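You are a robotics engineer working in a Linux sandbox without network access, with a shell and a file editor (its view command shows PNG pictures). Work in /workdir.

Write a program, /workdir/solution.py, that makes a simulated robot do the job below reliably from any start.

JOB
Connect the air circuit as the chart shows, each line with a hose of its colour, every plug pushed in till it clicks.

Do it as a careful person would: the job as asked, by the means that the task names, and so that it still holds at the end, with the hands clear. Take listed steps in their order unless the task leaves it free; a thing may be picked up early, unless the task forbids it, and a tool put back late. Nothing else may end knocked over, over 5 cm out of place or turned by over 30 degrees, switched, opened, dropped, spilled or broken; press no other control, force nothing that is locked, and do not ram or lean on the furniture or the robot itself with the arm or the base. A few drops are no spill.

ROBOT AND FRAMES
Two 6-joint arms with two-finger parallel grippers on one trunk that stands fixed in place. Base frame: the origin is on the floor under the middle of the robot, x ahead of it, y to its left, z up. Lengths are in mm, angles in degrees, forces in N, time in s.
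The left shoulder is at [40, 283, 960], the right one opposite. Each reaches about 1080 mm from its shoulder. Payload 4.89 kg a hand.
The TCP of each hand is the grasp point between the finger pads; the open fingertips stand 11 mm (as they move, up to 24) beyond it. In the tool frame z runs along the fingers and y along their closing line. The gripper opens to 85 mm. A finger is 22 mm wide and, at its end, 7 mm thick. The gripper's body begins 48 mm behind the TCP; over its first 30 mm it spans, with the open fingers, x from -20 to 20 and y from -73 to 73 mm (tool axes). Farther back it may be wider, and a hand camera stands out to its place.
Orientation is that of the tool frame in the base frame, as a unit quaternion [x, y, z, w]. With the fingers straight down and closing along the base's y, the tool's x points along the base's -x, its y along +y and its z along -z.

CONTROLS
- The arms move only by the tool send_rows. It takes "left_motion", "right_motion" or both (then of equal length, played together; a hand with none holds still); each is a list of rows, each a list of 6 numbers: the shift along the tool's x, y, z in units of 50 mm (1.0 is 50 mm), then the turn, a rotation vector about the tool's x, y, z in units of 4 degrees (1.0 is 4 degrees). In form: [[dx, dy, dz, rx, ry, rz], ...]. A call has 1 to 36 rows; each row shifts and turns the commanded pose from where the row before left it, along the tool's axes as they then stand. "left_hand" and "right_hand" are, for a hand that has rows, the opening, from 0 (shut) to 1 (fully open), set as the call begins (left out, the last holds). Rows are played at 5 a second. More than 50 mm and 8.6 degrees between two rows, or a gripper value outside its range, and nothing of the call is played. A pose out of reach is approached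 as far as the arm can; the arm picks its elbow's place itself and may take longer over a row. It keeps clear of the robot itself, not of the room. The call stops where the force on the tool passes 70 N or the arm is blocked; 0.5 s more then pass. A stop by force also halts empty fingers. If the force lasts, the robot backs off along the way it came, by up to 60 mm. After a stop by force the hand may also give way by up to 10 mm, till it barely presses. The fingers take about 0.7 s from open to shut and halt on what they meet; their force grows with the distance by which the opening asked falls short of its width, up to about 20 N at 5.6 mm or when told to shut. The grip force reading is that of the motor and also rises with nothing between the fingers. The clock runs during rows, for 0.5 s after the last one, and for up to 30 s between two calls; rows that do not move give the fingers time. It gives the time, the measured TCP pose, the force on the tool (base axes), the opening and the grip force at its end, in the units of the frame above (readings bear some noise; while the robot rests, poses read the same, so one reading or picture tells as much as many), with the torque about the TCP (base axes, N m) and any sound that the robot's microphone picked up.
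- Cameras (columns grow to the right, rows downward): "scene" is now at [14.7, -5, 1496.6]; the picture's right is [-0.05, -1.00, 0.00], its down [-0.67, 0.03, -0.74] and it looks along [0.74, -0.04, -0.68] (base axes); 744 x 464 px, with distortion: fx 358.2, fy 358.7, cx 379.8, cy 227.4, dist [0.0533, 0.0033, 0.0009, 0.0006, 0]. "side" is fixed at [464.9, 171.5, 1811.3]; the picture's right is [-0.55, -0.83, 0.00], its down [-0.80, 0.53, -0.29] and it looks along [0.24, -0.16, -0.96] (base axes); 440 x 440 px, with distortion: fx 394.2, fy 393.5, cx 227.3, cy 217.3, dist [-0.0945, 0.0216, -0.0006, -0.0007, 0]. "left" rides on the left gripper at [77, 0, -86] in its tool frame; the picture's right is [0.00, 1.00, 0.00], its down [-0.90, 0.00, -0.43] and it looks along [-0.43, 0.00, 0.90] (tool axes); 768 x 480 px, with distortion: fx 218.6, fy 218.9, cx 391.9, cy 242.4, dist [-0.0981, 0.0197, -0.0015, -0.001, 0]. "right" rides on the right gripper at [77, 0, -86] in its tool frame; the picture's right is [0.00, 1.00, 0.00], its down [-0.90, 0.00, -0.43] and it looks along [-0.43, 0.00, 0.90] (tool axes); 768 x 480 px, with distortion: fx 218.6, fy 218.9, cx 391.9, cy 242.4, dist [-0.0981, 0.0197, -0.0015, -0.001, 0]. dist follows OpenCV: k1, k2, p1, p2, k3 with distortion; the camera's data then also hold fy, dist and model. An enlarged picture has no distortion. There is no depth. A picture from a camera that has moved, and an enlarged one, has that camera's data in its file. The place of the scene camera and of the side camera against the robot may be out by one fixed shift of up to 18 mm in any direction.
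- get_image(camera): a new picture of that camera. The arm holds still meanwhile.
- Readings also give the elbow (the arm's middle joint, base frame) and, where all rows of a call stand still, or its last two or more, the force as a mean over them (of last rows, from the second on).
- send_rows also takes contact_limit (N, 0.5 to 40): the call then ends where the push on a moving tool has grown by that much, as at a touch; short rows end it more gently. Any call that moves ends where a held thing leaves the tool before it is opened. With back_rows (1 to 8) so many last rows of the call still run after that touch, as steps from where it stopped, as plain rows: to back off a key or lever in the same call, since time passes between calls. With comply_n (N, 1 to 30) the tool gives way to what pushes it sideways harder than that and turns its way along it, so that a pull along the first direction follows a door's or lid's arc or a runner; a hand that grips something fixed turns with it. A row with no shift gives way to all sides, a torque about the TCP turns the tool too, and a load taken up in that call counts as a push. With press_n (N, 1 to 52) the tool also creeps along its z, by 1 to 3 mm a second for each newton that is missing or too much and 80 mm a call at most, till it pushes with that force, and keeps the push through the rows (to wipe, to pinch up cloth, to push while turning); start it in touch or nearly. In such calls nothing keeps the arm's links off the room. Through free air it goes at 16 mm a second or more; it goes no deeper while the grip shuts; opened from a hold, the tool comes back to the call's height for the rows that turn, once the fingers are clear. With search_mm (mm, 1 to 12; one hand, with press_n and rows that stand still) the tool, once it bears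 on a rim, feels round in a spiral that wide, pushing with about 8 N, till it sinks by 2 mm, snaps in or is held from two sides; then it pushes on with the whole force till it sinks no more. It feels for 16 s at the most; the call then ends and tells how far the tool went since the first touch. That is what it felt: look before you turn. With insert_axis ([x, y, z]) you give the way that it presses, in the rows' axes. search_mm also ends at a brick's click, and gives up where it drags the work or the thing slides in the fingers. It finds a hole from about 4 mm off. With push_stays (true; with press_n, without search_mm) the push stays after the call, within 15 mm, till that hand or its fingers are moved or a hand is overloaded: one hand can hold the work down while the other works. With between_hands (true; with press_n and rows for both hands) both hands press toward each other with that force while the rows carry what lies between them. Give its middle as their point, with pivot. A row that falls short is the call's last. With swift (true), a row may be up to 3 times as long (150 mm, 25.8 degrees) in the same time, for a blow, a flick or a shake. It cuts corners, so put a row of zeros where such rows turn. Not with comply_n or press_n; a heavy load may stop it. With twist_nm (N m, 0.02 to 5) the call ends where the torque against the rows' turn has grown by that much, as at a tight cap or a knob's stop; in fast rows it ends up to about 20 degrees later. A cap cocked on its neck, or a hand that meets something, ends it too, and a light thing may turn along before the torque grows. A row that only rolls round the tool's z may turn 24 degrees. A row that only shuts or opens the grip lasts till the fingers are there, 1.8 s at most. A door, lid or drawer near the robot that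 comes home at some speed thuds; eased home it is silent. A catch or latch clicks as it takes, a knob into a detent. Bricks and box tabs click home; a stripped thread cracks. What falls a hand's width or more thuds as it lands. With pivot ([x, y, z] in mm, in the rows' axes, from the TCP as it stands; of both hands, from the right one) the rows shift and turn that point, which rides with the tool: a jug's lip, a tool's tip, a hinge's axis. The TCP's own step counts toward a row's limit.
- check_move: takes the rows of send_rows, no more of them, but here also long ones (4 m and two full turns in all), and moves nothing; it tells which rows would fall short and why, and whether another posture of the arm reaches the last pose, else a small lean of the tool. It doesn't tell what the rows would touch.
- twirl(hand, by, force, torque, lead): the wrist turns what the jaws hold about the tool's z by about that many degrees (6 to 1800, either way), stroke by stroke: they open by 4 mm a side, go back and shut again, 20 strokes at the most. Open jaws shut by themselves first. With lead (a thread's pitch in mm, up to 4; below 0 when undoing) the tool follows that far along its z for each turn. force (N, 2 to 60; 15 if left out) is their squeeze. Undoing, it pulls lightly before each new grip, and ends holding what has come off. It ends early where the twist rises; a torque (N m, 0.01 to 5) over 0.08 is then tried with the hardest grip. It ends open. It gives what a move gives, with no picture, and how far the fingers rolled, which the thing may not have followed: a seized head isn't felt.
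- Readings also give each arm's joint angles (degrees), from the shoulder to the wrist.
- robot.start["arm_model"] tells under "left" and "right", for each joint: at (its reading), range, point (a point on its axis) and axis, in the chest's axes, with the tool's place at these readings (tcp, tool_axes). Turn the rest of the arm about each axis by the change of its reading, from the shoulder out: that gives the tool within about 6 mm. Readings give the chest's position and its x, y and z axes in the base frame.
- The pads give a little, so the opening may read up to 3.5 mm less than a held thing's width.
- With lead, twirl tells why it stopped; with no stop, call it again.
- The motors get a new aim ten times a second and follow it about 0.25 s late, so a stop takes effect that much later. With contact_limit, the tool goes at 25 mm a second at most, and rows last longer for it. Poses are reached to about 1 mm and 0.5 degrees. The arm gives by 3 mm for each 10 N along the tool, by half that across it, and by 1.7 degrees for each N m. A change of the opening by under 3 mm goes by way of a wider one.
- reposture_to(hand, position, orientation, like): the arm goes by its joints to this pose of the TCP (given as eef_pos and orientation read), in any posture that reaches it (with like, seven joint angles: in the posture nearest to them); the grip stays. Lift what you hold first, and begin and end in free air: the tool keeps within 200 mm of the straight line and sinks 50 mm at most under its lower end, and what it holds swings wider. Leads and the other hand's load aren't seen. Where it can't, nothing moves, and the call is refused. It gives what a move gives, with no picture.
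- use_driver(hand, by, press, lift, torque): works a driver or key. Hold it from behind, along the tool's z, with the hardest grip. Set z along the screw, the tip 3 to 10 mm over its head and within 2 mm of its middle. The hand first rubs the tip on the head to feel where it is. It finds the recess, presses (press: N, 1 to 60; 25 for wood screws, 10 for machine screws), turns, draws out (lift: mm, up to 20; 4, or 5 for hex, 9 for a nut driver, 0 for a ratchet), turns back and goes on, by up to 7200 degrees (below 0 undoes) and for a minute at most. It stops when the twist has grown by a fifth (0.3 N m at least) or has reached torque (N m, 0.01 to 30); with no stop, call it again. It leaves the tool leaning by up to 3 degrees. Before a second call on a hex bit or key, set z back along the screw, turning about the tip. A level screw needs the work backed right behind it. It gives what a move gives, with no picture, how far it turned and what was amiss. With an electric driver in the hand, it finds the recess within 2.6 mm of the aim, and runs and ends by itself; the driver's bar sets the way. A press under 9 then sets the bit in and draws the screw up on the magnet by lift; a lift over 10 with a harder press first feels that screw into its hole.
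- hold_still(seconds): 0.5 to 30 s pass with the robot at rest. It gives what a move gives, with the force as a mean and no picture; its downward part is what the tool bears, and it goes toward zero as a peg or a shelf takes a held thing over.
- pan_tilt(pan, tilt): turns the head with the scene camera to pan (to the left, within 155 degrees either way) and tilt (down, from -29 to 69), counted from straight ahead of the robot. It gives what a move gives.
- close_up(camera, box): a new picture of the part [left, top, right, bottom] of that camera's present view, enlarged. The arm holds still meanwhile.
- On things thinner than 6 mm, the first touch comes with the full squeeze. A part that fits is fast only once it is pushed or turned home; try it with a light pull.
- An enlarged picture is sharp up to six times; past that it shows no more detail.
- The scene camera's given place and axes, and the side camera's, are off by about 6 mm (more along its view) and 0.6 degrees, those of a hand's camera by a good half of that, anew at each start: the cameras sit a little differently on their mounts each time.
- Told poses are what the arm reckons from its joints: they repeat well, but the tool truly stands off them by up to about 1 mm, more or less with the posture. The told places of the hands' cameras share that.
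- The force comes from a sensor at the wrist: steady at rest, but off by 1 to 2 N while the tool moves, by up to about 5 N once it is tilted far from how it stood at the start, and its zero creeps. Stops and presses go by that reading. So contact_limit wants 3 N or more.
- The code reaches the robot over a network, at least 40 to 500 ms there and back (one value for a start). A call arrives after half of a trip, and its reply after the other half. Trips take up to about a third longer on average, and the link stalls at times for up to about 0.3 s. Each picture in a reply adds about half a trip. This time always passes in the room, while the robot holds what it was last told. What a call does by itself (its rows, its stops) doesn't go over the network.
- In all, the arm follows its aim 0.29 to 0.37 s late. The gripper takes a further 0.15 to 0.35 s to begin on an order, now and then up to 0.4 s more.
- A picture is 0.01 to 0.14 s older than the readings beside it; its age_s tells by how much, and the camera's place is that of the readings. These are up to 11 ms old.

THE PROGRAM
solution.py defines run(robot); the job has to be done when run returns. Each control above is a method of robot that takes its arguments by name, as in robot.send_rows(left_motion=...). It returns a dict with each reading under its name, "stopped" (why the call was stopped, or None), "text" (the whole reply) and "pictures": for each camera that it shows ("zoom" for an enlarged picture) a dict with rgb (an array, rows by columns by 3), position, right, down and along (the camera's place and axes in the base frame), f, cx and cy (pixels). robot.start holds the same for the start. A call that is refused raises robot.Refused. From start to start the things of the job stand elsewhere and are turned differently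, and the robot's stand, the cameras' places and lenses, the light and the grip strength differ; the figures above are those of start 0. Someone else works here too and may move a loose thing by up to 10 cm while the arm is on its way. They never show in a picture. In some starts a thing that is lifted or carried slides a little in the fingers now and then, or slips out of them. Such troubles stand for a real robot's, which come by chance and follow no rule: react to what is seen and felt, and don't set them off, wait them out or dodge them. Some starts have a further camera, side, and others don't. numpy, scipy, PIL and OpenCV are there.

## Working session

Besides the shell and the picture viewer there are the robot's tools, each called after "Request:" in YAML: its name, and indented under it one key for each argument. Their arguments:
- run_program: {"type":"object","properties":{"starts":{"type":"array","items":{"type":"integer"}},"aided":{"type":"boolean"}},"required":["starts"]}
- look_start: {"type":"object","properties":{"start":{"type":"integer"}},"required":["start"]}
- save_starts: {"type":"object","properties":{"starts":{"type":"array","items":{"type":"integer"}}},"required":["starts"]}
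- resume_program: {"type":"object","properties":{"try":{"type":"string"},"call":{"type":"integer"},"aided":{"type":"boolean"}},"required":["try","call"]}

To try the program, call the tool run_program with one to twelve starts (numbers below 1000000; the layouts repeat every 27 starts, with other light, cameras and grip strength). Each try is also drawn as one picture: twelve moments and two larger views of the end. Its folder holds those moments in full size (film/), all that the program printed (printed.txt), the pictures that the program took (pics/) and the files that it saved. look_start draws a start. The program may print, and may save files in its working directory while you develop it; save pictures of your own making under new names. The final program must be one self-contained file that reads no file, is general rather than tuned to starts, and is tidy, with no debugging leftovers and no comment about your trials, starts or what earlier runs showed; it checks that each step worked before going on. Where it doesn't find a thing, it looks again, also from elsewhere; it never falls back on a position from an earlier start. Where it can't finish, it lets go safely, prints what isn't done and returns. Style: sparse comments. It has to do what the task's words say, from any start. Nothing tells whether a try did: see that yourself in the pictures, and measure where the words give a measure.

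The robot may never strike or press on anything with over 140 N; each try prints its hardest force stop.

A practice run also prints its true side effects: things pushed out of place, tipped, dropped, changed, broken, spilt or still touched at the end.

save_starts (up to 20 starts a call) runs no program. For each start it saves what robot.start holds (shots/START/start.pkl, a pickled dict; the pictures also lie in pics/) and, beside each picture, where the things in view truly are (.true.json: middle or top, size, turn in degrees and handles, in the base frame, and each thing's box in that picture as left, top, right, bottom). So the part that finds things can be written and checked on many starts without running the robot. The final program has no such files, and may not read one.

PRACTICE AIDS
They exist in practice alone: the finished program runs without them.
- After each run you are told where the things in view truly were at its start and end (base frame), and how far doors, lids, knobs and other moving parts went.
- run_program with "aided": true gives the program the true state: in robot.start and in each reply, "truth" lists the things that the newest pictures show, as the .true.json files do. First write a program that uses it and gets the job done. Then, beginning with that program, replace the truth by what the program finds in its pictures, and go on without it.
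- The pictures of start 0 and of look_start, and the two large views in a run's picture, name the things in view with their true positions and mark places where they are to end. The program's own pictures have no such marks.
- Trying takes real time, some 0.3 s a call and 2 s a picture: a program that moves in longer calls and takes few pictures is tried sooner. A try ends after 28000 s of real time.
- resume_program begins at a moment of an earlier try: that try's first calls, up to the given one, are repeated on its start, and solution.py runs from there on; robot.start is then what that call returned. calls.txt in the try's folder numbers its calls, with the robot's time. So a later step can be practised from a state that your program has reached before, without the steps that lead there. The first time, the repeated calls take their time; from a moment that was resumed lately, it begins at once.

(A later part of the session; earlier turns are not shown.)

```bash
cd /workdir; cat src/b_see.py
```

```text
# ---------------------------------------------------------------- chart

def pairings(items):
    """All ways to split the items into pairs; an odd one is left out."""
    if len(items) < 2:
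        yield []
    elif len(items) % 2:
        for item in items:
            yield from pairings([i for i in items if i != item])
    else:
        for other in items[1:]:
            for rest in pairings([i for i in items[1:] if i != other]):
                yield [(items[0], other)] + rest


def chart_stubs(view, inks, scale):
    """Colour, dot and bottom corner of each line that leaves a port's dot downward."""
    grey = blur(view.rgb.max(2), 0.8)
    size = 2 * int(2.6 * scale) + 1
    dark = (grey < 0.5 * np.percentile(grey, 85)).astype(np.uint8)
    dark = cv2.morphologyEx(dark, cv2.MORPH_OPEN, cv2.getStructuringElement(cv2.MORPH_ELLIPSE, (size, size)))
    _, _, stats, centres = cv2.connectedComponentsWithStats(dark)
    ways = heading(np.arange(68, 112.1, 1.0))[:, :2]
    steps = np.arange(8 * scale, 200 * scale)
    stubs = []
    for (_, _, width, height, _), dot in zip(stats[1:], centres[1:]):
        if max(width, height) > 18 * scale:
            continue
        for colour, ink in inks.items():
            runs = np.cumprod(sample(ink, dot + ways[:, None] * steps[:, None]) > 0.5, axis=1).sum(1)
            if runs.max() > 12 * scale:
                way = unit(ways[runs >= runs.max() - 1].mean(0))
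                stubs.append((colour, dot, dot + way * (steps[runs.max() - 1] - 2 * scale)))
    rows = [[s for s in stubs if abs((s[1] - a[1]) @ (unit(b[1] - a[1])[::-1] * (-1, 1))) < 4 * scale]
            for a, b in itertools.combinations(stubs, 2) if abs(b[1][0] - a[1][0]) > 100 * scale]
    return sorted(max(rows, key=len, default=[]), key=lambda stub: stub[1][0])


def read_chart(view, scale):
    """The chart's lines as (colour, left port, right port), or None."""
    pixels = view.rgb.reshape(-1, 3)
    paper = np.median(pixels[pixels.min(1) >= np.percentile(pixels.min(1), 80)], 0)
    inks = {c: (s > 0.3).astype(np.float32) for c, s in colour_scores(view.rgb, paper).items()}
    stubs = chart_stubs(view, inks, scale)
    if len(stubs) != len(PORT_Y):
        return None
    lines = []
    for colour, ink in inks.items():
        ports = [i for i, stub in enumerate(stubs) if stub[0] == colour]
        wide = cv2.dilate(ink, np.ones((5, 1)))
        drawn = {(i, j): sample(wide, np.linspace(stubs[i][2], stubs[j][2], 100)).mean()
                 for i, j in itertools.combinations(ports, 2)}
        best = max(pairings(ports), key=lambda pairs: sum(drawn[p] for p in pairs))
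        if len(ports) % 2 or any(drawn[p] < 0.6 for p in best):
            return None
        lines += [(colour, i, j) for i, j in best]
    return lines


# ---------------------------------------------------------------- hoses and plugs

# Boxes (x, x, y, y, z, z) in the rail frame.
VALVE_BOX = (17, 76, -87, 87, -23, 23)
ROD_BOX = (24, 62, -365, -272, -23, 16)
RAIL_BOXES = np.array([(8, 110, -368, 368, -38, -21), (17, 86, 257, 343, -23, 38), (17, 70, 127, 213, -23, 23),
                       VALVE_BOX, (17, 66, -274, -126, -23, 23), ROD_BOX]
                      + [(0, 17, y - 9, y + 9, -9, 9) for y in PORT_Y], float)
BENCH = (-272, 75, -630, 670)


def box_corners(box):
    return lattice(box[:2], box[2:4], box[4:])


@dataclass(eq=False)
class Plug:
    colour: str
    pos: np.ndarray
    yaw: float
    pitch: float = 0.0
    port: int = None
    score: float = 0.0

    def at(self, along):
        return self.pos + np.multiply.outer(along, turn(self.yaw, self.pitch)[:, 0])

    def pose(self):
        return np.r_[self.pos, self.yaw, self.pitch]


@dataclass(eq=False)
class Hose:
    """Its plugs (one only where the other is hidden), and its middle line from the first."""
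    colour: str
    ends: list
    line: np.ndarray
    covered: int = 0

    def line_from(self, plug):
        return self.line if plug is self.ends[0] else self.line[::-1]


def seated_plug(rail, port, colour):
    return Plug(colour, rail.port(port, -COLLAR_END), rail.yaw, port=port)


def sleeve_outline(view, near):
    """The edges of a sleeve's colour, for poses close to the given one."""
    behind = (view.pos - near[:3]) @ turn(near[3], near[4])[:, 0] < -60

    def outline(x):
        axes = turn(x[3], x[4])
        rims = [cylinder_rim(view, x[:3], axes, SLEEVE_RADIUS, -SLEEVE_HALF, SLEEVE_HALF)]
        if behind:
            eye = (view.pos - x[:3]) @ axes
            a = np.arctan2(eye[2], eye[1]) + np.linspace(-1.2, 1.2, 12)
            spokes = np.c_[0 * a, np.cos(a), np.sin(a)] @ axes.T
            face = x[:3] - SLEEVE_HALF * axes[:, 0]
            rims.append(rim(view, face + BOOT_RADIUS * spokes, np.cross(spokes, axes[:, 0]), face + 7 * spokes))
        return join_rims(rims)
    return outline


class Sight:
    """A view of the bench, split into the hoses' colours."""

    def __init__(self, view, rail, grey=None):
        self.view, self.rail = view, rail
        if grey is None:
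            spots = rail.world(lattice(np.arange(-270, 0, 6), np.arange(-600, 600, 6), [-PORT_HEIGHT]))
            seen = spots[view.shows(spots)]
            u = view.project(seen if len(seen) else spots).astype(int)
            colours = view.rgb[np.clip(u[:, 1], 0, len(view.rgb) - 1), np.clip(u[:, 0], 0, view.rgb.shape[1] - 1)]
            light = colours.min(1)
            grey = np.median(colours[light >= np.percentile(light, 50)], 0) + 1.0
        self.grey = grey
        self.light = blur(view.rgb.max(2), 0.8) / grey.max()
        self.scores = colour_scores(view.rgb, grey)
        pixels = lattice(*(np.arange(0, n, 4) for n in view.rgb.shape[:2]))[:, ::-1]
        x, y, _ = rail.local(view.at_height(pixels, rail.table + 3)).T
        bench = ((x > BENCH[0]) & (x < BENCH[1]) & (y > BENCH[2]) & (y < BENCH[3])).astype(np.float32)
        bench = cv2.resize(bench.reshape((len(view.rgb) + 3) // 4, -1), view.rgb.shape[1::-1])
        gloss = np.ones((2 * int(view.f[0] / (view.pos[2] - rail.table) * 0.55) + 1,) * 2)
        self.own = {c: bench * cv2.morphologyEx(np.clip((s - 0.2) / 0.2, 0, 1), cv2.MORPH_CLOSE, gloss)
                    for c, s in self.scores.items()}
        self.own["blue"][view.cover(rail.world(box_corners(VALVE_BOX)))] = 0
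        self.own["red"][view.cover(rail.world(box_corners(ROD_BOX)))] = 0
        self.any = np.maximum.reduce(list(self.own.values()))

    def plug_scores(self, colour, centres, yaws):
        """How much the picture looks like a plug at each of these poses."""
        axis = heading(yaws)
        across = unit(np.cross(axis, centres - self.view.pos))
        crest = np.cross(axis, across)

        def mean(image, along, side, up):
            spots = lattice(along, side, up)
            points = centres[:, None] + spots @ np.stack([axis, across, crest], 1)
            return sample(image, self.view.project(points)).mean(1)

        own = self.own[colour]
        boot = mean(own, [-15, -17.5], [0], [4]) + np.clip(mean(self.light, [-15, -17.5], [-1.5, 1.5], [4]), 0.3, 0.9)
        return (mean(own, [-10, -5, 0, 5, 10], [-5, 0, 5], [4.5]) - 0.6 * mean(own, [-8, 0, 8], [-10, 10], [0])
                - 0.4 * (boot - 0.3) - 0.3 * mean(own, [15, 20, 25], [0], [6])
                + 0.25 * mean(own, [-25, -29, -33], [0], [1.5]))

    def shows_seated(self, plug):
        return sample(self.own[plug.colour], self.view.project(plug.at([-9, -6, -3]) + 4 * UP)).mean() > 0.5

    def sleeve_shot(self, colour, plug):
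        return self.scores[colour], sleeve_outline(self.view, plug.pose())

    def find_plugs(self, colour, z):
        """Loose plugs of this colour, taken to lie at height z; the clearest first."""
        depth = cv2.distanceTransform((self.own[colour] > 0.5).astype(np.uint8), cv2.DIST_L2, 5)
        rows, columns = np.nonzero((depth > 2) & (depth > cv2.dilate(depth, np.ones((5, 5))) - 0.8))
        places = self.view.at_height(np.c_[columns, rows], z)
        width = depth[rows, columns] / self.view.scale(places)
        keep = (width > 4.2) & (width < 13)
        places = places[keep][np.argsort(-width[keep])]
        trials = lattice(np.arange(-10, 11, 2.5), [-2, 0, 2], np.arange(0, 360, 10))
        found = []
        for _ in range(30):
            if not len(places):
                break
            yaws = trials[:, 2]
            centres = places[0] + trials[:, :1] * heading(yaws) + trials[:, 1:2] * heading(yaws + 90)
            scores = self.plug_scores(colour, centres, yaws)
            k = scores.argmax()
            if scores[k] > 0.7:
                found.append(Plug(colour, centres[k], float(yaws[k]), score=float(scores[k])))
            places = places[np.linalg.norm(places - places[0], axis=1) > 10]
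        plugs = []
        for plug in sorted(found, key=lambda p: -p.score):
            if all(np.linalg.norm(plug.at(np.linspace(-9, 9, 5)) - p.pos, axis=1).min() > 10 for p in plugs):
                reach = self.view.scale(plug.pos) * np.array([3, 2, 1.5])
                x, _ = fit_outline([self.sleeve_shot(colour, plug)], plug.pose(), np.maximum(reach, 2.5),
                                   (5, 5, 0.01, 15, 0.01), 0.04)
                plug.pos, plug.yaw = x[:3], wrap(x[3])
                plugs.append(plug)
        return plugs

    def follow(self, plug, others):
        """Follows the hose that leaves a plug: (cost, line) to each plug it arrives at, and its best loose run."""
        z, step = self.rail.table + HOSE_RADIUS, 5.0

        def outlet(p):
            boot, back = self.view.at_height(self.view.project(p.at([BOOT_END, BOOT_END - 5])), z)
            return boot, yaw_of(back - boot)

        own = blur(self.own[plug.colour], 1.2 * self.view.scale(plug.pos))
        misfit = 1.6 * (1 - own) - 0.9 * (self.any - self.own[plug.colour])
        goals = {other: outlet(other) for other in others}
        start, yaw = outlet(plug)
        lines, yaws, costs = start[None, None], np.array([yaw]), np.zeros(1)
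        bends = np.array([-45, -30, -20, -12, -6, 0, 6, 12, 20, 30, 45.0])
        arrivals, run = {}, lines[0]
        for count in range(1, int(1.4 * HOSE_LENGTH / step)):
            parent = np.repeat(np.arange(len(yaws)), len(bends))
            yaws = (yaws[:, None] + bends).ravel()
            ends = lines[parent, -1] + step * heading(yaws)
            costs = (costs[:, None] + (bends / 32) ** 2).ravel() + sample(misfit, self.view.project(ends))
            order = np.argsort(costs)
            cells = np.c_[ends[order, :2] / 2, yaws[order] / 10].round().astype(int) @ [1, 4099, 4099 ** 2]
            keep = order[np.sort(np.unique(cells, return_index=True)[1])[:250]]
            lines = np.concatenate([lines[parent[keep]], ends[keep, None]], 1)
            yaws, costs = yaws[keep], costs[keep]
            if costs[0] < 2 + 0.45 * count and count * step <= HOSE_LENGTH and sample(own, self.view.project(lines[0, -1:])) > 0.5:
                run = lines[0]
            for other, (boot, back) in goals.items():
                miss = np.linalg.norm(lines[:, -1] - boot, axis=1)
                total = (costs + (miss / 4) ** 2 + (wrap(yaws - back - 180) / 35) ** 2
                         + ((count * step - HOSE_LENGTH) / 35) ** 2)
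                k = total.argmin()
                if miss[k] < 10 and total[k] < arrivals.get(other, (np.inf,))[0]:
                    arrivals[other] = (total[k], lines[k])
        return arrivals, run

    def hose(self, ends, line):
        """A hose from its traced line, raised where it hangs from a port."""
        pixels = self.view.project(line)
        covered = int((sample(self.any - self.own[ends[0].colour], pixels) > 0.6).sum())
        share = np.linspace(0, 1, len(line))
        held = [away for plug, away in zip(ends, (share, 1 - share)) if plug.port is not None]
        z = np.full(len(line), self.rail.table + HOSE_RADIUS)
        if len(held) == 2:
            z = self.rail.origin[2] - LOOP_SAG * np.sin(np.pi * share) ** 2
        elif held:
            z += (PORT_HEIGHT - HOSE_RADIUS) * np.cos(np.minimum(held[0] * len(line) / 46, 1) * np.pi / 2) ** 2
        return Hose(ends[0].colour, list(ends), self.view.at_height(pixels, z[:, None]), covered)

    def find_hoses(self, colour, seated, known=()):
        """The hoses of one colour. Pairs of plugs that lie as they did in known hoses are preferred."""
        def is_seated(plug):
            return any(np.linalg.norm(self.view.project(plug.pos) - self.view.project(s.pos))
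                       < 14 * self.view.scale(s.pos) for s in seated)

        loose = [p for p in self.find_plugs(colour, self.rail.table + SLEEVE_RADIUS) if not is_seated(p)]
        plugs = (list(seated) + loose)[:6]
        traces = {p: self.follow(p, [q for q in plugs if q is not p]) for p in plugs}
        links = []
        for p, q in itertools.combinations(plugs, 2):
            ways = [traces[a][0][b] + ((a, b),) for a, b in ((p, q), (q, p)) if b in traces[a][0]]
            if ways:
                cost, line, ends = min(ways, key=lambda way: way[0])
                for hose in known:
                    same = [any(np.linalg.norm(e.pos - old.pos) < 8 for old in hose.ends) for e in ends]
                    cost -= 6 * all(same)
                links.append((cost - 10 * sum(1.0 if e.port is not None else e.score for e in ends) - 35, line, ends))
        sets = [s for n in range(4) for s in itertools.combinations(links, n)
                if len({e for link in s for e in link[2]}) == 2 * n]
        hoses = [self.hose(ends, line) for _, line, ends in min(sets, key=lambda s: sum(link[0] for link in s))]
        paired = [e for hose in hoses for e in hose.ends]
        return hoses + [self.hose([p], traces[p][1]) for p in plugs
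                        if p not in paired and (p.port is not None or p.score > 0.85)]


def mosaic(views):
    """One picture out of several enlargements from the same camera."""
    f = np.mean([v.f for v in views], 0)
    corners = np.array([(np.array(p) - v.centre) / v.f * f for v in views for p in ((0, 0), v.rgb.shape[1::-1])])
    whole = copy.copy(views[0])
    whole.f, whole.centre = f, -corners.min(0)
    width, height = np.ceil(np.ptp(corners, axis=0)).astype(int)
    whole.rgb = np.zeros((height, width, 3), np.uint8)
    for v in views:
        warp = np.c_[np.diag(f / v.f), whole.centre - v.centre * f / v.f]
        whole.rgb = cv2.warpAffine(v.rgb, warp, (int(width), int(height)), whole.rgb, borderMode=cv2.BORDER_TRANSPARENT)
    return whole
```

```bash
cd /workdir; cat src/c_arm.py src/d_plan.py
```

```text
# ---------------------------------------------------------------- arms

STILL = [0.0] * 6
FULL_OPENING = 85.0
HOLD = np.array([0.0, 0.0, 20.0])  # where the fingers hold a sleeve, in the tool frame
LEAN = 15.0


def stance(point, yaw, lean=0.0):
    return np.r_[point, yaw, lean]


def finger_way(yaw, lean):
    a = np.radians(lean)
    return np.sin(a) * heading(yaw) - np.cos(a) * UP


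class Arm:
    """One arm, with its camera and a model of its reach. It is steered by the point that it holds."""

    def __init__(self, link, hand):
        self.link, self.hand = link, hand
        self.side = 1 if hand == "left" else -1
        self.hold = HOLD
        self.stance = np.zeros(5)
        self.sync()
        lens = View(link.last["pictures"][hand])
        self.told = self.lens = lens.placed((lens.pos - self.aim) @ self.aim_axes, self.aim_axes.T @ lens.axes)
        model = link.last["arm_model"][hand]
        p = np.array(model["point"]) + link.last["chest position"]
        normal = np.array(model["axis"][1])
        self.shoulder = np.r_[p[0, :2], p[1, 2]]
        self.offset = (p[5] - p[0]) @ normal
        self.length = sum(np.linalg.norm(np.cross(p[j] - p[i], normal)) for i, j in ((1, 3), (3, 4)))
        self.wrist_link = abs((p[6] - p[5]) @ model["axis"][5])
        self.tool_length = (np.array(model["tcp"]) - model["point"][5]) @ self.aim_axes[:, 2] + HOLD[2]
        self.opening = FULL_OPENING
        self.mouths = {}
        self.lookouts = []

    def read(self, name):
        return np.array(self.link.last[f"{self.hand}_{name}"], float)

    def pose(self):
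        return self.read("eef_pos"), Rotation.from_quat(self.read("orientation")).as_matrix()

    def sync(self):
        self.aim, self.aim_axes = self.pose()
        yaw = self.stance[3] + wrap(yaw_of(self.aim_axes[:, 1]) - 90 - self.stance[3])
        lean = np.degrees(np.arcsin(self.aim_axes[:, 2] @ heading(yaw)))
        self.stance = stance(self.aim + self.aim_axes @ self.hold, yaw, lean)

    def steer_by(self, point):
        self.hold = point
        self.stance[:3] = self.aim + self.aim_axes @ point

    def pan(self, wrist):
        d = wrist - self.shoulder
        return yaw_of(d) - np.degrees(np.arcsin(self.offset / np.maximum(np.hypot(d[..., 0], d[..., 1]), 200)))

    def slack(self, point, yaw, lean=0.0):
        """How far the arm is from being stretched out there."""
        way = finger_way(yaw, lean)
        wrist = point - self.tool_length * way
        normal = heading(self.pan(wrist) + 90)
        joint = wrist - self.offset * normal - self.wrist_link * unit(np.cross(way, normal))
        return self.length - np.linalg.norm(joint - self.shoulder, axis=-1)

    def unwind(self, point, yaw, lean=0.0):
        """The yaw as the wrist takes it there, and the degrees left to the wrist's stop."""
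        pan = self.pan(point - self.tool_length * finger_way(yaw, lean))
        return pan + wrap(yaw - pan), 175 - np.abs(wrap(yaw - pan))

    def rows_to(self, goal, step):
        change = goal - self.stance
        count = int(np.ceil(max(np.linalg.norm(change[:3]) / step, np.linalg.norm(change[3:]) / 7.5, 0.5)))
        rows = []
        for self.stance in np.linspace(self.stance, goal, count + 1)[1:]:
            axes = tool_axes(*self.stance[3:])
            pos = self.stance[:3] - axes @ self.hold
            twist = Rotation.from_matrix(self.aim_axes.T @ axes).as_rotvec(degrees=True)
            rows.append(np.r_[(pos - self.aim) @ self.aim_axes / 50, twist / 4].tolist())
            self.aim, self.aim_axes = pos, axes
        return rows

    def play(self, rows, opening=None, **options):
        """Sends rows; false where they were stopped."""
        if opening is not None and opening != self.opening:
            options[f"{self.hand}_hand"] = float(opening) / FULL_OPENING
            self.opening = opening
        try:
            for i in range(0, len(rows), 36):
                if self.link.call("send_rows", **{f"{self.hand}_motion": rows[i:i + 36]}, **options)["stopped"]:
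                    self.sync()
                    return False
        except Trouble:
            self.sync()
            raise
        return True

    def try_move(self, *stances, step=40.0, rest=0, **options):
        return self.play([row for goal in stances for row in self.rows_to(goal, step)] + [STILL] * rest, **options)

    def move(self, *stances, **options):
        if not self.try_move(*stances, **options):
            raise Trouble(f"the {self.hand} hand was stopped: {self.link.last['stopped']}")

    def settle(self, tolerance=0.35):
        """Takes out what the hand, at rest in free air, is off its aim."""
        goal = self.stance
        for _ in range(3):
            self.sync()
            if np.linalg.norm(goal[:3] - self.stance[:3]) < tolerance and np.abs(goal - self.stance)[3:].max() < 0.5:
                return
            self.move(goal, step=10, rest=3)
        self.sync()
        if np.linalg.norm(goal[:3] - self.stance[:3]) > 3:
            raise Trouble(f"the {self.hand} hand does not reach its place")

    def grip(self, opening):
        self.play([STILL] * 6, opening)
        return self.width()

    def width(self):
        return float(self.read("gripper_width"))

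    def look(self, points, in_tool=False):
        """An enlarged picture of these points from the hand's corrected camera."""
        pos, axes = self.pose()
        pixels = self.lens.project(points if in_tool else (points - pos) @ axes)
        view = self.link.close_up(self.hand, pixels, self.lens)
        if in_tool:
            return view.placed(self.lens.pos, self.lens.axes)
        axes = view.axes @ self.told.axes.T
        return view.placed(view.pos + axes @ (self.lens.pos - self.told.pos), axes @ self.lens.axes)


class Link:
    """The robot, with its latest readings."""

    def __init__(self, robot):
        self.robot, self.last = robot, robot.start
        self.heard = ""

    def call(self, name, **arguments):
        try:
            reply = getattr(self.robot, name)(**arguments)
        except self.robot.Refused as error:
            raise Trouble(f"{name} was refused: {error}") from error
        if "left_eef_pos" in reply:
            self.last = reply
        self.heard += "".join(line for line in reply["text"].splitlines() if line.startswith("heard"))
        return reply

    def picture(self, camera):
        return View(self.call("get_image", camera=camera)["pictures"][camera])

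    def close_up(self, camera, pixels, lens):
        size = np.array(lens.rgb.shape[1::-1])
        low, high = pixels.min(0), pixels.max(0)
        half = size / 2 * np.clip(((high - low) / size).max(), 1 / 6, 0.9)
        middle = np.clip((low + high) / 2, half, size - half)
        box = [int(round(v)) for v in np.r_[middle - half, middle + half]]
        return View(self.call("close_up", camera=camera, box=box)["pictures"]["zoom"])


# ---------------------------------------------------------------- planning

PLUG_OPENING, HOSE_OPENING = 24.0, 16.0
RAKE_LEAN, RAKE_STROKE = 25.0, 65.0
SEATED = -COLLAR_END
FULL_LENGTH = HOSE_LENGTH - 2 * BOOT_END


@dataclass(eq=False)
class Move:
    """A hose taken by a plug or by itself and led to a port or a goal, or else raked off the rail."""
    cost: float
    arm: Arm
    hose: Hose
    plug: Plug
    grasp: np.ndarray
    port: int = None
    goal: np.ndarray = None

    @property
    def rakes(self):
        return self.port is None and self.goal is None

    @property
    def opening(self):
        return PLUG_OPENING if self.plug else 0.0 if self.rakes else HOSE_OPENING


def ramp(value, low, high):
    return np.clip((value - low) / (high - low), 0, 1)


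def plug_balls(plug):
    return np.c_[plug.at([-16, -8, 0, 8, 16, 25]), [5, 7, 7, 7, 6, 4]]


def hose_balls(hose, table):
    """Balls (x, y, z, radius) that fill a hose, and how far along it they lie from its first plug."""
    along = 5.0 * np.arange(len(hose.line)) - BOOT_END
    radii = HOSE_RADIUS + 4 * ramp(hose.line[:, 2] - table, 5, 15)
    balls = [np.c_[hose.line, radii]] + [plug_balls(plug) for plug in hose.ends]
    ends = [np.full(6, place) for place in (0, along[-1] - BOOT_END)[:len(hose.ends)]]
    return np.vstack(balls), np.concatenate([along] + ends)


def rail_balls(rail):
    rims = []
    for x0, x1, y0, y1, _, top in RAIL_BOXES:
        xs, ys = (np.linspace(a, b, int((b - a) / 9) + 2) for a, b in ((x0, x1), (y0, y1)))
        rims += [lattice([x0], ys, [top]), lattice(xs, [y0, y1], [top])]
    points = rail.world(np.vstack(rims))
    return np.c_[points, np.zeros(len(points))]


def finger_gaps(points, yaws, lean, opening, balls):
    """The room between the balls and a hand that takes something at each of the points."""
    if not len(balls):
        return np.full(len(points), 100.0)
    d = (balls[:, :3] - points[:, None]) @ np.stack([heading(yaws), heading(yaws + 90), 0 * points + UP], 2)
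    height = d[..., 2] + balls[:, 3] + 4
    along, across = d[..., 0] + d[..., 2] * np.tan(np.radians(lean)), np.abs(d[..., 1])
    wide = opening / 2 + np.interp(height, (6, 8, 38, 46, 50, 95), (7, 13.5, 13.5, 29, 32, 54))
    thick = np.interp(height, (38, 42, 58, 62), (11, 14, 14, 20))
    fingers = np.maximum(np.maximum(np.abs(along) - thick, across - wide) - balls[:, 3], -3 * height)
    camera = np.maximum(np.maximum(np.abs(along + 70) - 45, across - 30), 80 - 1.5 * lean - height)
    return np.minimum(fingers, camera).min(1)


def trail(ends, start, goals, length):
    """Where the end of a slack line comes to lie when its start is led to each of the goals."""
    ends = ends + 0 * goals
    for share in np.linspace(0, 1, 20):
        hands = start + share * (goals - start)
        d = (ends - hands) * (1, 1, 0)
        ends = ends - d * np.maximum(0, 1 - length / np.linalg.norm(d, axis=1, keepdims=True))
    return ends


def rake_stance(rail, point):
    """Shut fingers that lean toward the rail, with their lower edge just behind this point of a hose."""
    x, y, _ = rail.local(point)
    return stance(rail.world([min(x + 13.5, -5), y, 9.5 - PORT_HEIGHT]), rail.yaw, RAKE_LEAN)


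class Planner:
    """Picks the next move by its cost: crowding, reach, winding and way."""

    def __init__(self, job, hoses):
        self.job, self.rail, self.hoses = job, job.rail, hoses
        self.balls = {hose: hose_balls(hose, self.rail.table) for hose in hoses}
        self.fixed = np.vstack([rail_balls(self.rail)] + [plug_balls(plug) for plug in job.seated_plugs()])

    def loose(self, hose, place=None):
        """The balls of all hoses, but for this one, or for its part around a place along it."""
        balls, along = self.balls[hose]
        own = balls[:0] if place is None else balls[np.abs(along - place) > 42]
        return np.vstack([own] + [self.balls[other][0] for other in self.hoses if other is not hose])

    def crowding(self, points, yaws, lean, opening, loose):
        hard = finger_gaps(points, yaws, lean, opening, self.fixed)
        soft = finger_gaps(points, yaws, lean, opening, loose)
        cost = np.interp(soft, (-20, -5, 0, 8), (1200, 600, 160, 0)) + 10 * np.clip(8 - hard, 0, 8)
        for place in self.job.setbacks:
            cost += 150 * (np.linalg.norm((points - place)[:, :2], axis=1) < 20)
        return np.where(hard < 1.5, np.inf, cost)

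    @staticmethod
    def strain(arm, points, yaws, lean):
        """The cost of reaching these poses; the yaws count as they are wound."""
        slack = arm.slack(points, yaws, lean)
        wound, room = arm.unwind(points, yaws, lean)
        across = ramp(-arm.side * points[..., 1], 0, 300)
        cost = 60 * ramp(slack, 80, 15) + 30 * ramp(room, 25, 4) + 40 * across
        return np.where((slack < 15) | (room < 4) | (np.abs(wound - yaws) > 1), np.inf, cost)

    def open_ports(self, hose):
        """The ports that a loose plug of this hose may go to, each with the other port of its line."""
        taken = [plug.port for plug in hose.ends if plug.port is not None]
        pairs = [pair for colour, *ports in self.job.lines if colour == hose.colour for pair in (ports, ports[::-1])]
        return [(a, b) for a, b in pairs if a not in self.job.seated
                and ([b] == taken if taken else b not in self.job.seated)]

    def winding(self, hose, plug):
        """The yaw of a loose plug, counted on from the port through all turns of its hose."""
        if all(end.port is None for end in hose.ends):
            return plug.yaw
        line = hose.line_from(plug)[::-1]
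        return np.unwrap(np.r_[self.rail.yaw + 180, yaw_of(np.diff(line[::3], axis=0)), plug.yaw], period=360)[-1]

    def burial(self, hose, port, partner):
        """The cost of laying the loop between these ports over other loose hoses."""
        middle, half = (PORT_Y[port] + PORT_Y[partner]) / 2, abs(PORT_Y[port] - PORT_Y[partner]) / 2
        depth = 35 + 0.87 * np.sqrt(max(HOSE_LENGTH ** 2 / 4 - half ** 2, 0))

        def under(points):
            x, y, _ = self.rail.local(points).T
            return np.abs(x / (depth + 25)) ** 3 + np.abs((y - middle) / (half + 30)) ** 3 < 1

        return sum(40 * under(other.line).any() + 70 * under([end.pos for end in other.ends]).sum()
                   + 200 * (under(other.line) & (self.rail.local(other.line)[:, 0] > -40)).any()
                   for other in self.hoses if other is not hose and all(end.port is None for end in other.ends))

    def connections(self, hose, points, yaws, tails, loose):
        """For each arm and port, the costs of connecting a plug that lies at these poses."""
        crowding = self.crowding(points, yaws, LEAN, PLUG_OPENING, loose)
        for port, partner in self.open_ports(hose):
            side = np.sign(PORT_Y[partner] - PORT_Y[port])
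            mouth = self.rail.port(port, SEATED)
            cost = crowding + 0.15 * np.linalg.norm(points - mouth, axis=1)
            if partner not in self.job.seated:
                rests = trail(tails, points, mouth + 0 * points, FULL_LENGTH - 15)
                cost = cost + self.burial(hose, port, partner)
                cost = cost + 0.8 * np.clip(230 - side * self.rail.local(rests)[:, 1] + side * PORT_Y[port], 0, None)
                away = np.where(np.linalg.norm(rests - tails, axis=1) > 15, yaw_of(rests - mouth), yaw_of(tails - points))
                cost = cost + 0.4 * np.minimum(self.crowding(rests, away, LEAN, PLUG_OPENING, self.loose(hose)), 400)
            for arm in self.job.arms:
                if port not in arm.mouths:
                    continue
                wound = arm.unwind(points, yaws, LEAN)[0]
                if partner in self.job.seated:
                    curl = 450 * (np.abs(wound - (yaws - 180 - 180 * side)) > 180)
                else:
                    curl = 2.5 * np.clip(np.abs(wound + 90 * side) - 70, 0, None)
                total = (cost + curl + self.strain(arm, points, wound, LEAN) + 120 * self.job.misses.count((arm, port))
                         + self.strain(arm, mouth, self.rail.yaw, LEAN))
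                yield total, arm, port, wound

    def priority(self, hose):
        """Begun lines come first, then hoses that lie on top and near the ports."""
        if any(plug.port is not None for plug in hose.ends):
            return -500.0
        x, y, _ = self.rail.local(hose.line).T
        depth = np.minimum(np.hypot(np.minimum(x, 0), np.maximum(np.abs(y - 35) - 330, 0)), 180).mean()
        return 60 * min(hose.covered, 2) + 2 * depth + 300 * (len(hose.ends) < 2)

    def place_of(self, hose, plug):
        return 0.0 if plug is hose.ends[0] else self.balls[hose][1].max()

    def tail_of(self, hose, plug):
        return next((end.pos for end in hose.ends if end is not plug), hose.line[-1])

    def connecting_moves(self, hose):
        for plug in hose.ends:
            if plug.port is None:
                loose = self.loose(hose, self.place_of(hose, plug))
                for cost, arm, port, wound in self.connections(
                        hose, plug.pos[None], np.array([self.winding(hose, plug)]), self.tail_of(hose, plug)[None], loose):
                    yield Move(cost[0] + self.priority(hose), arm, hose, plug, stance(plug.pos, wound[0], LEAN), port=port)

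    def prospects(self, hose, points, yaws, tails):
        """The least cost of connecting a plug after it has come to lie at these poses."""
        costs = [option[0] for option in self.connections(hose, points, yaws, tails, self.loose(hose))]
        x = self.rail.local(points)[:, 0]
        return np.min(costs + [np.full(len(points), 900.0)], 0) + 1000 * ramp(x, BENCH[0] + 45, BENCH[0] + 15)

    def resting_places(self, hose, point, place):
        """Places on the bench to which this point of a hose can be led without pulling at a port."""
        y = self.rail.local(point)[1]
        ys = np.arange(max(y - 280, BENCH[2] + 90), min(y + 281, BENCH[3] - 90), 40)
        goals = self.rail.world(lattice(np.arange(BENCH[0] + 45, -70, 25), ys, [SLEEVE_RADIUS - PORT_HEIGHT]))
        for plug in hose.ends:
            if plug.port is not None:
                free = abs(place - self.place_of(hose, plug)) - 45
                goals = goals[np.linalg.norm(goals - plug.at(-40), axis=1) < free - 25]
        return goals

    def shifts(self, hose, plug, point, yaw, place, goals, turns, prospects):
        """The best way, for each arm, to take a hose at this point and lay it down at one of the goals."""
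        opening = PLUG_OPENING if plug else HOSE_OPENING
        prospects = prospects + 0.3 * np.linalg.norm(goals - point, axis=1) + 0.2 * np.abs(turns) + 150
        for arm, back in itertools.product(self.job.arms, (0, 180)):
            wound = arm.unwind(point, yaw + back)[0]
            cost = (self.crowding(point[None], wound[None], 0, opening, self.loose(hose, place))
                    + self.strain(arm, point, wound, 0) + self.strain(arm, goals, wound + turns, 0) + prospects)
            k = cost.argmin()
            yield Move(cost[k] + self.priority(hose), arm, hose, plug, stance(point, wound),
                       goal=stance(goals[k], wound + turns[k]))

    def plug_shifts(self, hose):
        for plug in hose.ends:
            place = self.place_of(hose, plug)
            goals = self.resting_places(hose, plug.pos, place)
            if plug.port is None and len(goals):
                index, turns = lattice(range(len(goals)), np.arange(-135, 136, 45)).T
                goals = goals[index.astype(int)]
                tails = trail(self.tail_of(hose, plug), plug.pos, goals, FULL_LENGTH - 15)
                yaws = self.winding(hose, plug) + turns
                bend = np.clip(np.abs(wrap(yaws - yaw_of(goals - tails))) - 60, 0, None)
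                prospects = self.prospects(hose, goals, yaws, tails) + bend
                yield from self.shifts(hose, plug, plug.pos, plug.yaw, place, goals, turns, prospects)

    def hose_shifts(self, hose):
        for i in range(4, len(hose.line) - 4, 2):
            point, place = np.r_[hose.line[i, :2], self.rail.table + 5], 5.0 * i - BOOT_END
            yaw = yaw_of(hose.line[i + 3] - hose.line[i - 3])
            goals = self.resting_places(hose, point, place)
            crowding = self.crowding(point[None], yaw[None], 0, HOSE_OPENING, self.loose(hose, place))
            if hose.line[i, 2] > self.rail.table + 12 or not len(goals) or crowding[0] > 500:
                continue
            rests = [end.pos + 0 * goals if end.port is not None else
                     trail(end.pos, point, goals, 0.95 * abs(place - self.place_of(hose, end))) for end in hose.ends]
            prospects = np.full(len(goals), 600.0) - 0.6 * np.linalg.norm(goals - point, axis=1)
            for end, rest, tails in zip(hose.ends, rests, rests[::-1] if len(rests) > 1 else [goals]):
                if end.port is None:
                    swing = wrap(yaw_of(rest - goals) - end.yaw) * ramp(np.linalg.norm(rest - end.pos, axis=1), 0, 40)
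                    after = self.prospects(hose, rest, self.winding(hose, end) + swing, tails)
                    prospects = np.minimum(prospects, after + 80)
            yield from self.shifts(hose, None, point, yaw, place, goals, np.zeros(len(goals)), prospects)

    def rakings(self, hose):
        for i in range(3, len(hose.line) - 3, 2):
            x, y, z = self.rail.local(hose.line[i])
            yaw = yaw_of(hose.line[i + 3] - hose.line[i - 3])
            if not (-48 < x < 10 and abs(y) < 380 and z < 12 - PORT_HEIGHT and abs(np.sin(np.radians(yaw))) > 0.7):
                continue
            start = rake_stance(self.rail, hose.line[i])
            way = start[:3] - np.outer(np.linspace(0, RAKE_STROKE, 8), heading(self.rail.yaw))
            loose = self.loose(hose)
            raised = loose[loose[:, 2] > self.rail.table + 14]
            cost = (300 + self.crowding(way, np.full(8, start[3]), RAKE_LEAN, 0, raised).max() + 8 * max(x + 24, 0)
                    + 60 * ramp(finger_gaps(way, np.full(8, start[3]), RAKE_LEAN, 0, loose).min(), 5, -5)
                    + 0.4 * abs(min(i, len(hose.line) - i) * 5 - 40) + self.priority(hose))
            for arm in self.job.arms:
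                yield Move(cost + self.strain(arm, start[:3], start[3], RAKE_LEAN), arm, hose, None, stance(hose.line[i], yaw))

    def best_move(self):
        moves = []
        for hose in self.hoses:
            if self.open_ports(hose):
                moves += self.connecting_moves(hose)
        for hose in sorted(self.hoses, key=self.priority):
            if self.open_ports(hose) and all(move.cost > self.priority(hose) + 250 for move in moves):
                moves += [*self.plug_shifts(hose), *self.hose_shifts(hose), *self.rakings(hose)]
        return min((move for move in moves if np.isfinite(move.cost)), key=lambda move: move.cost, default=None)

    def free_spot(self, move, near):
        """Where to lay down what the hand holds."""
        place = self.place_of(move.hose, move.plug) if move.plug else FULL_LENGTH / 2
        goals = np.vstack([move.grasp[:3], self.resting_places(move.hose, near[:3], place)])
        yaws = np.full(len(goals), near[3])
        cost = (self.crowding(goals, yaws, near[4], move.opening, self.loose(move.hose))
                + self.strain(move.arm, goals, yaws, near[4]) + np.linalg.norm(goals - near[:3], axis=1))
        return stance(goals[cost.argmin()], *near[3:]) if np.isfinite(cost.min()) else move.grasp
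```

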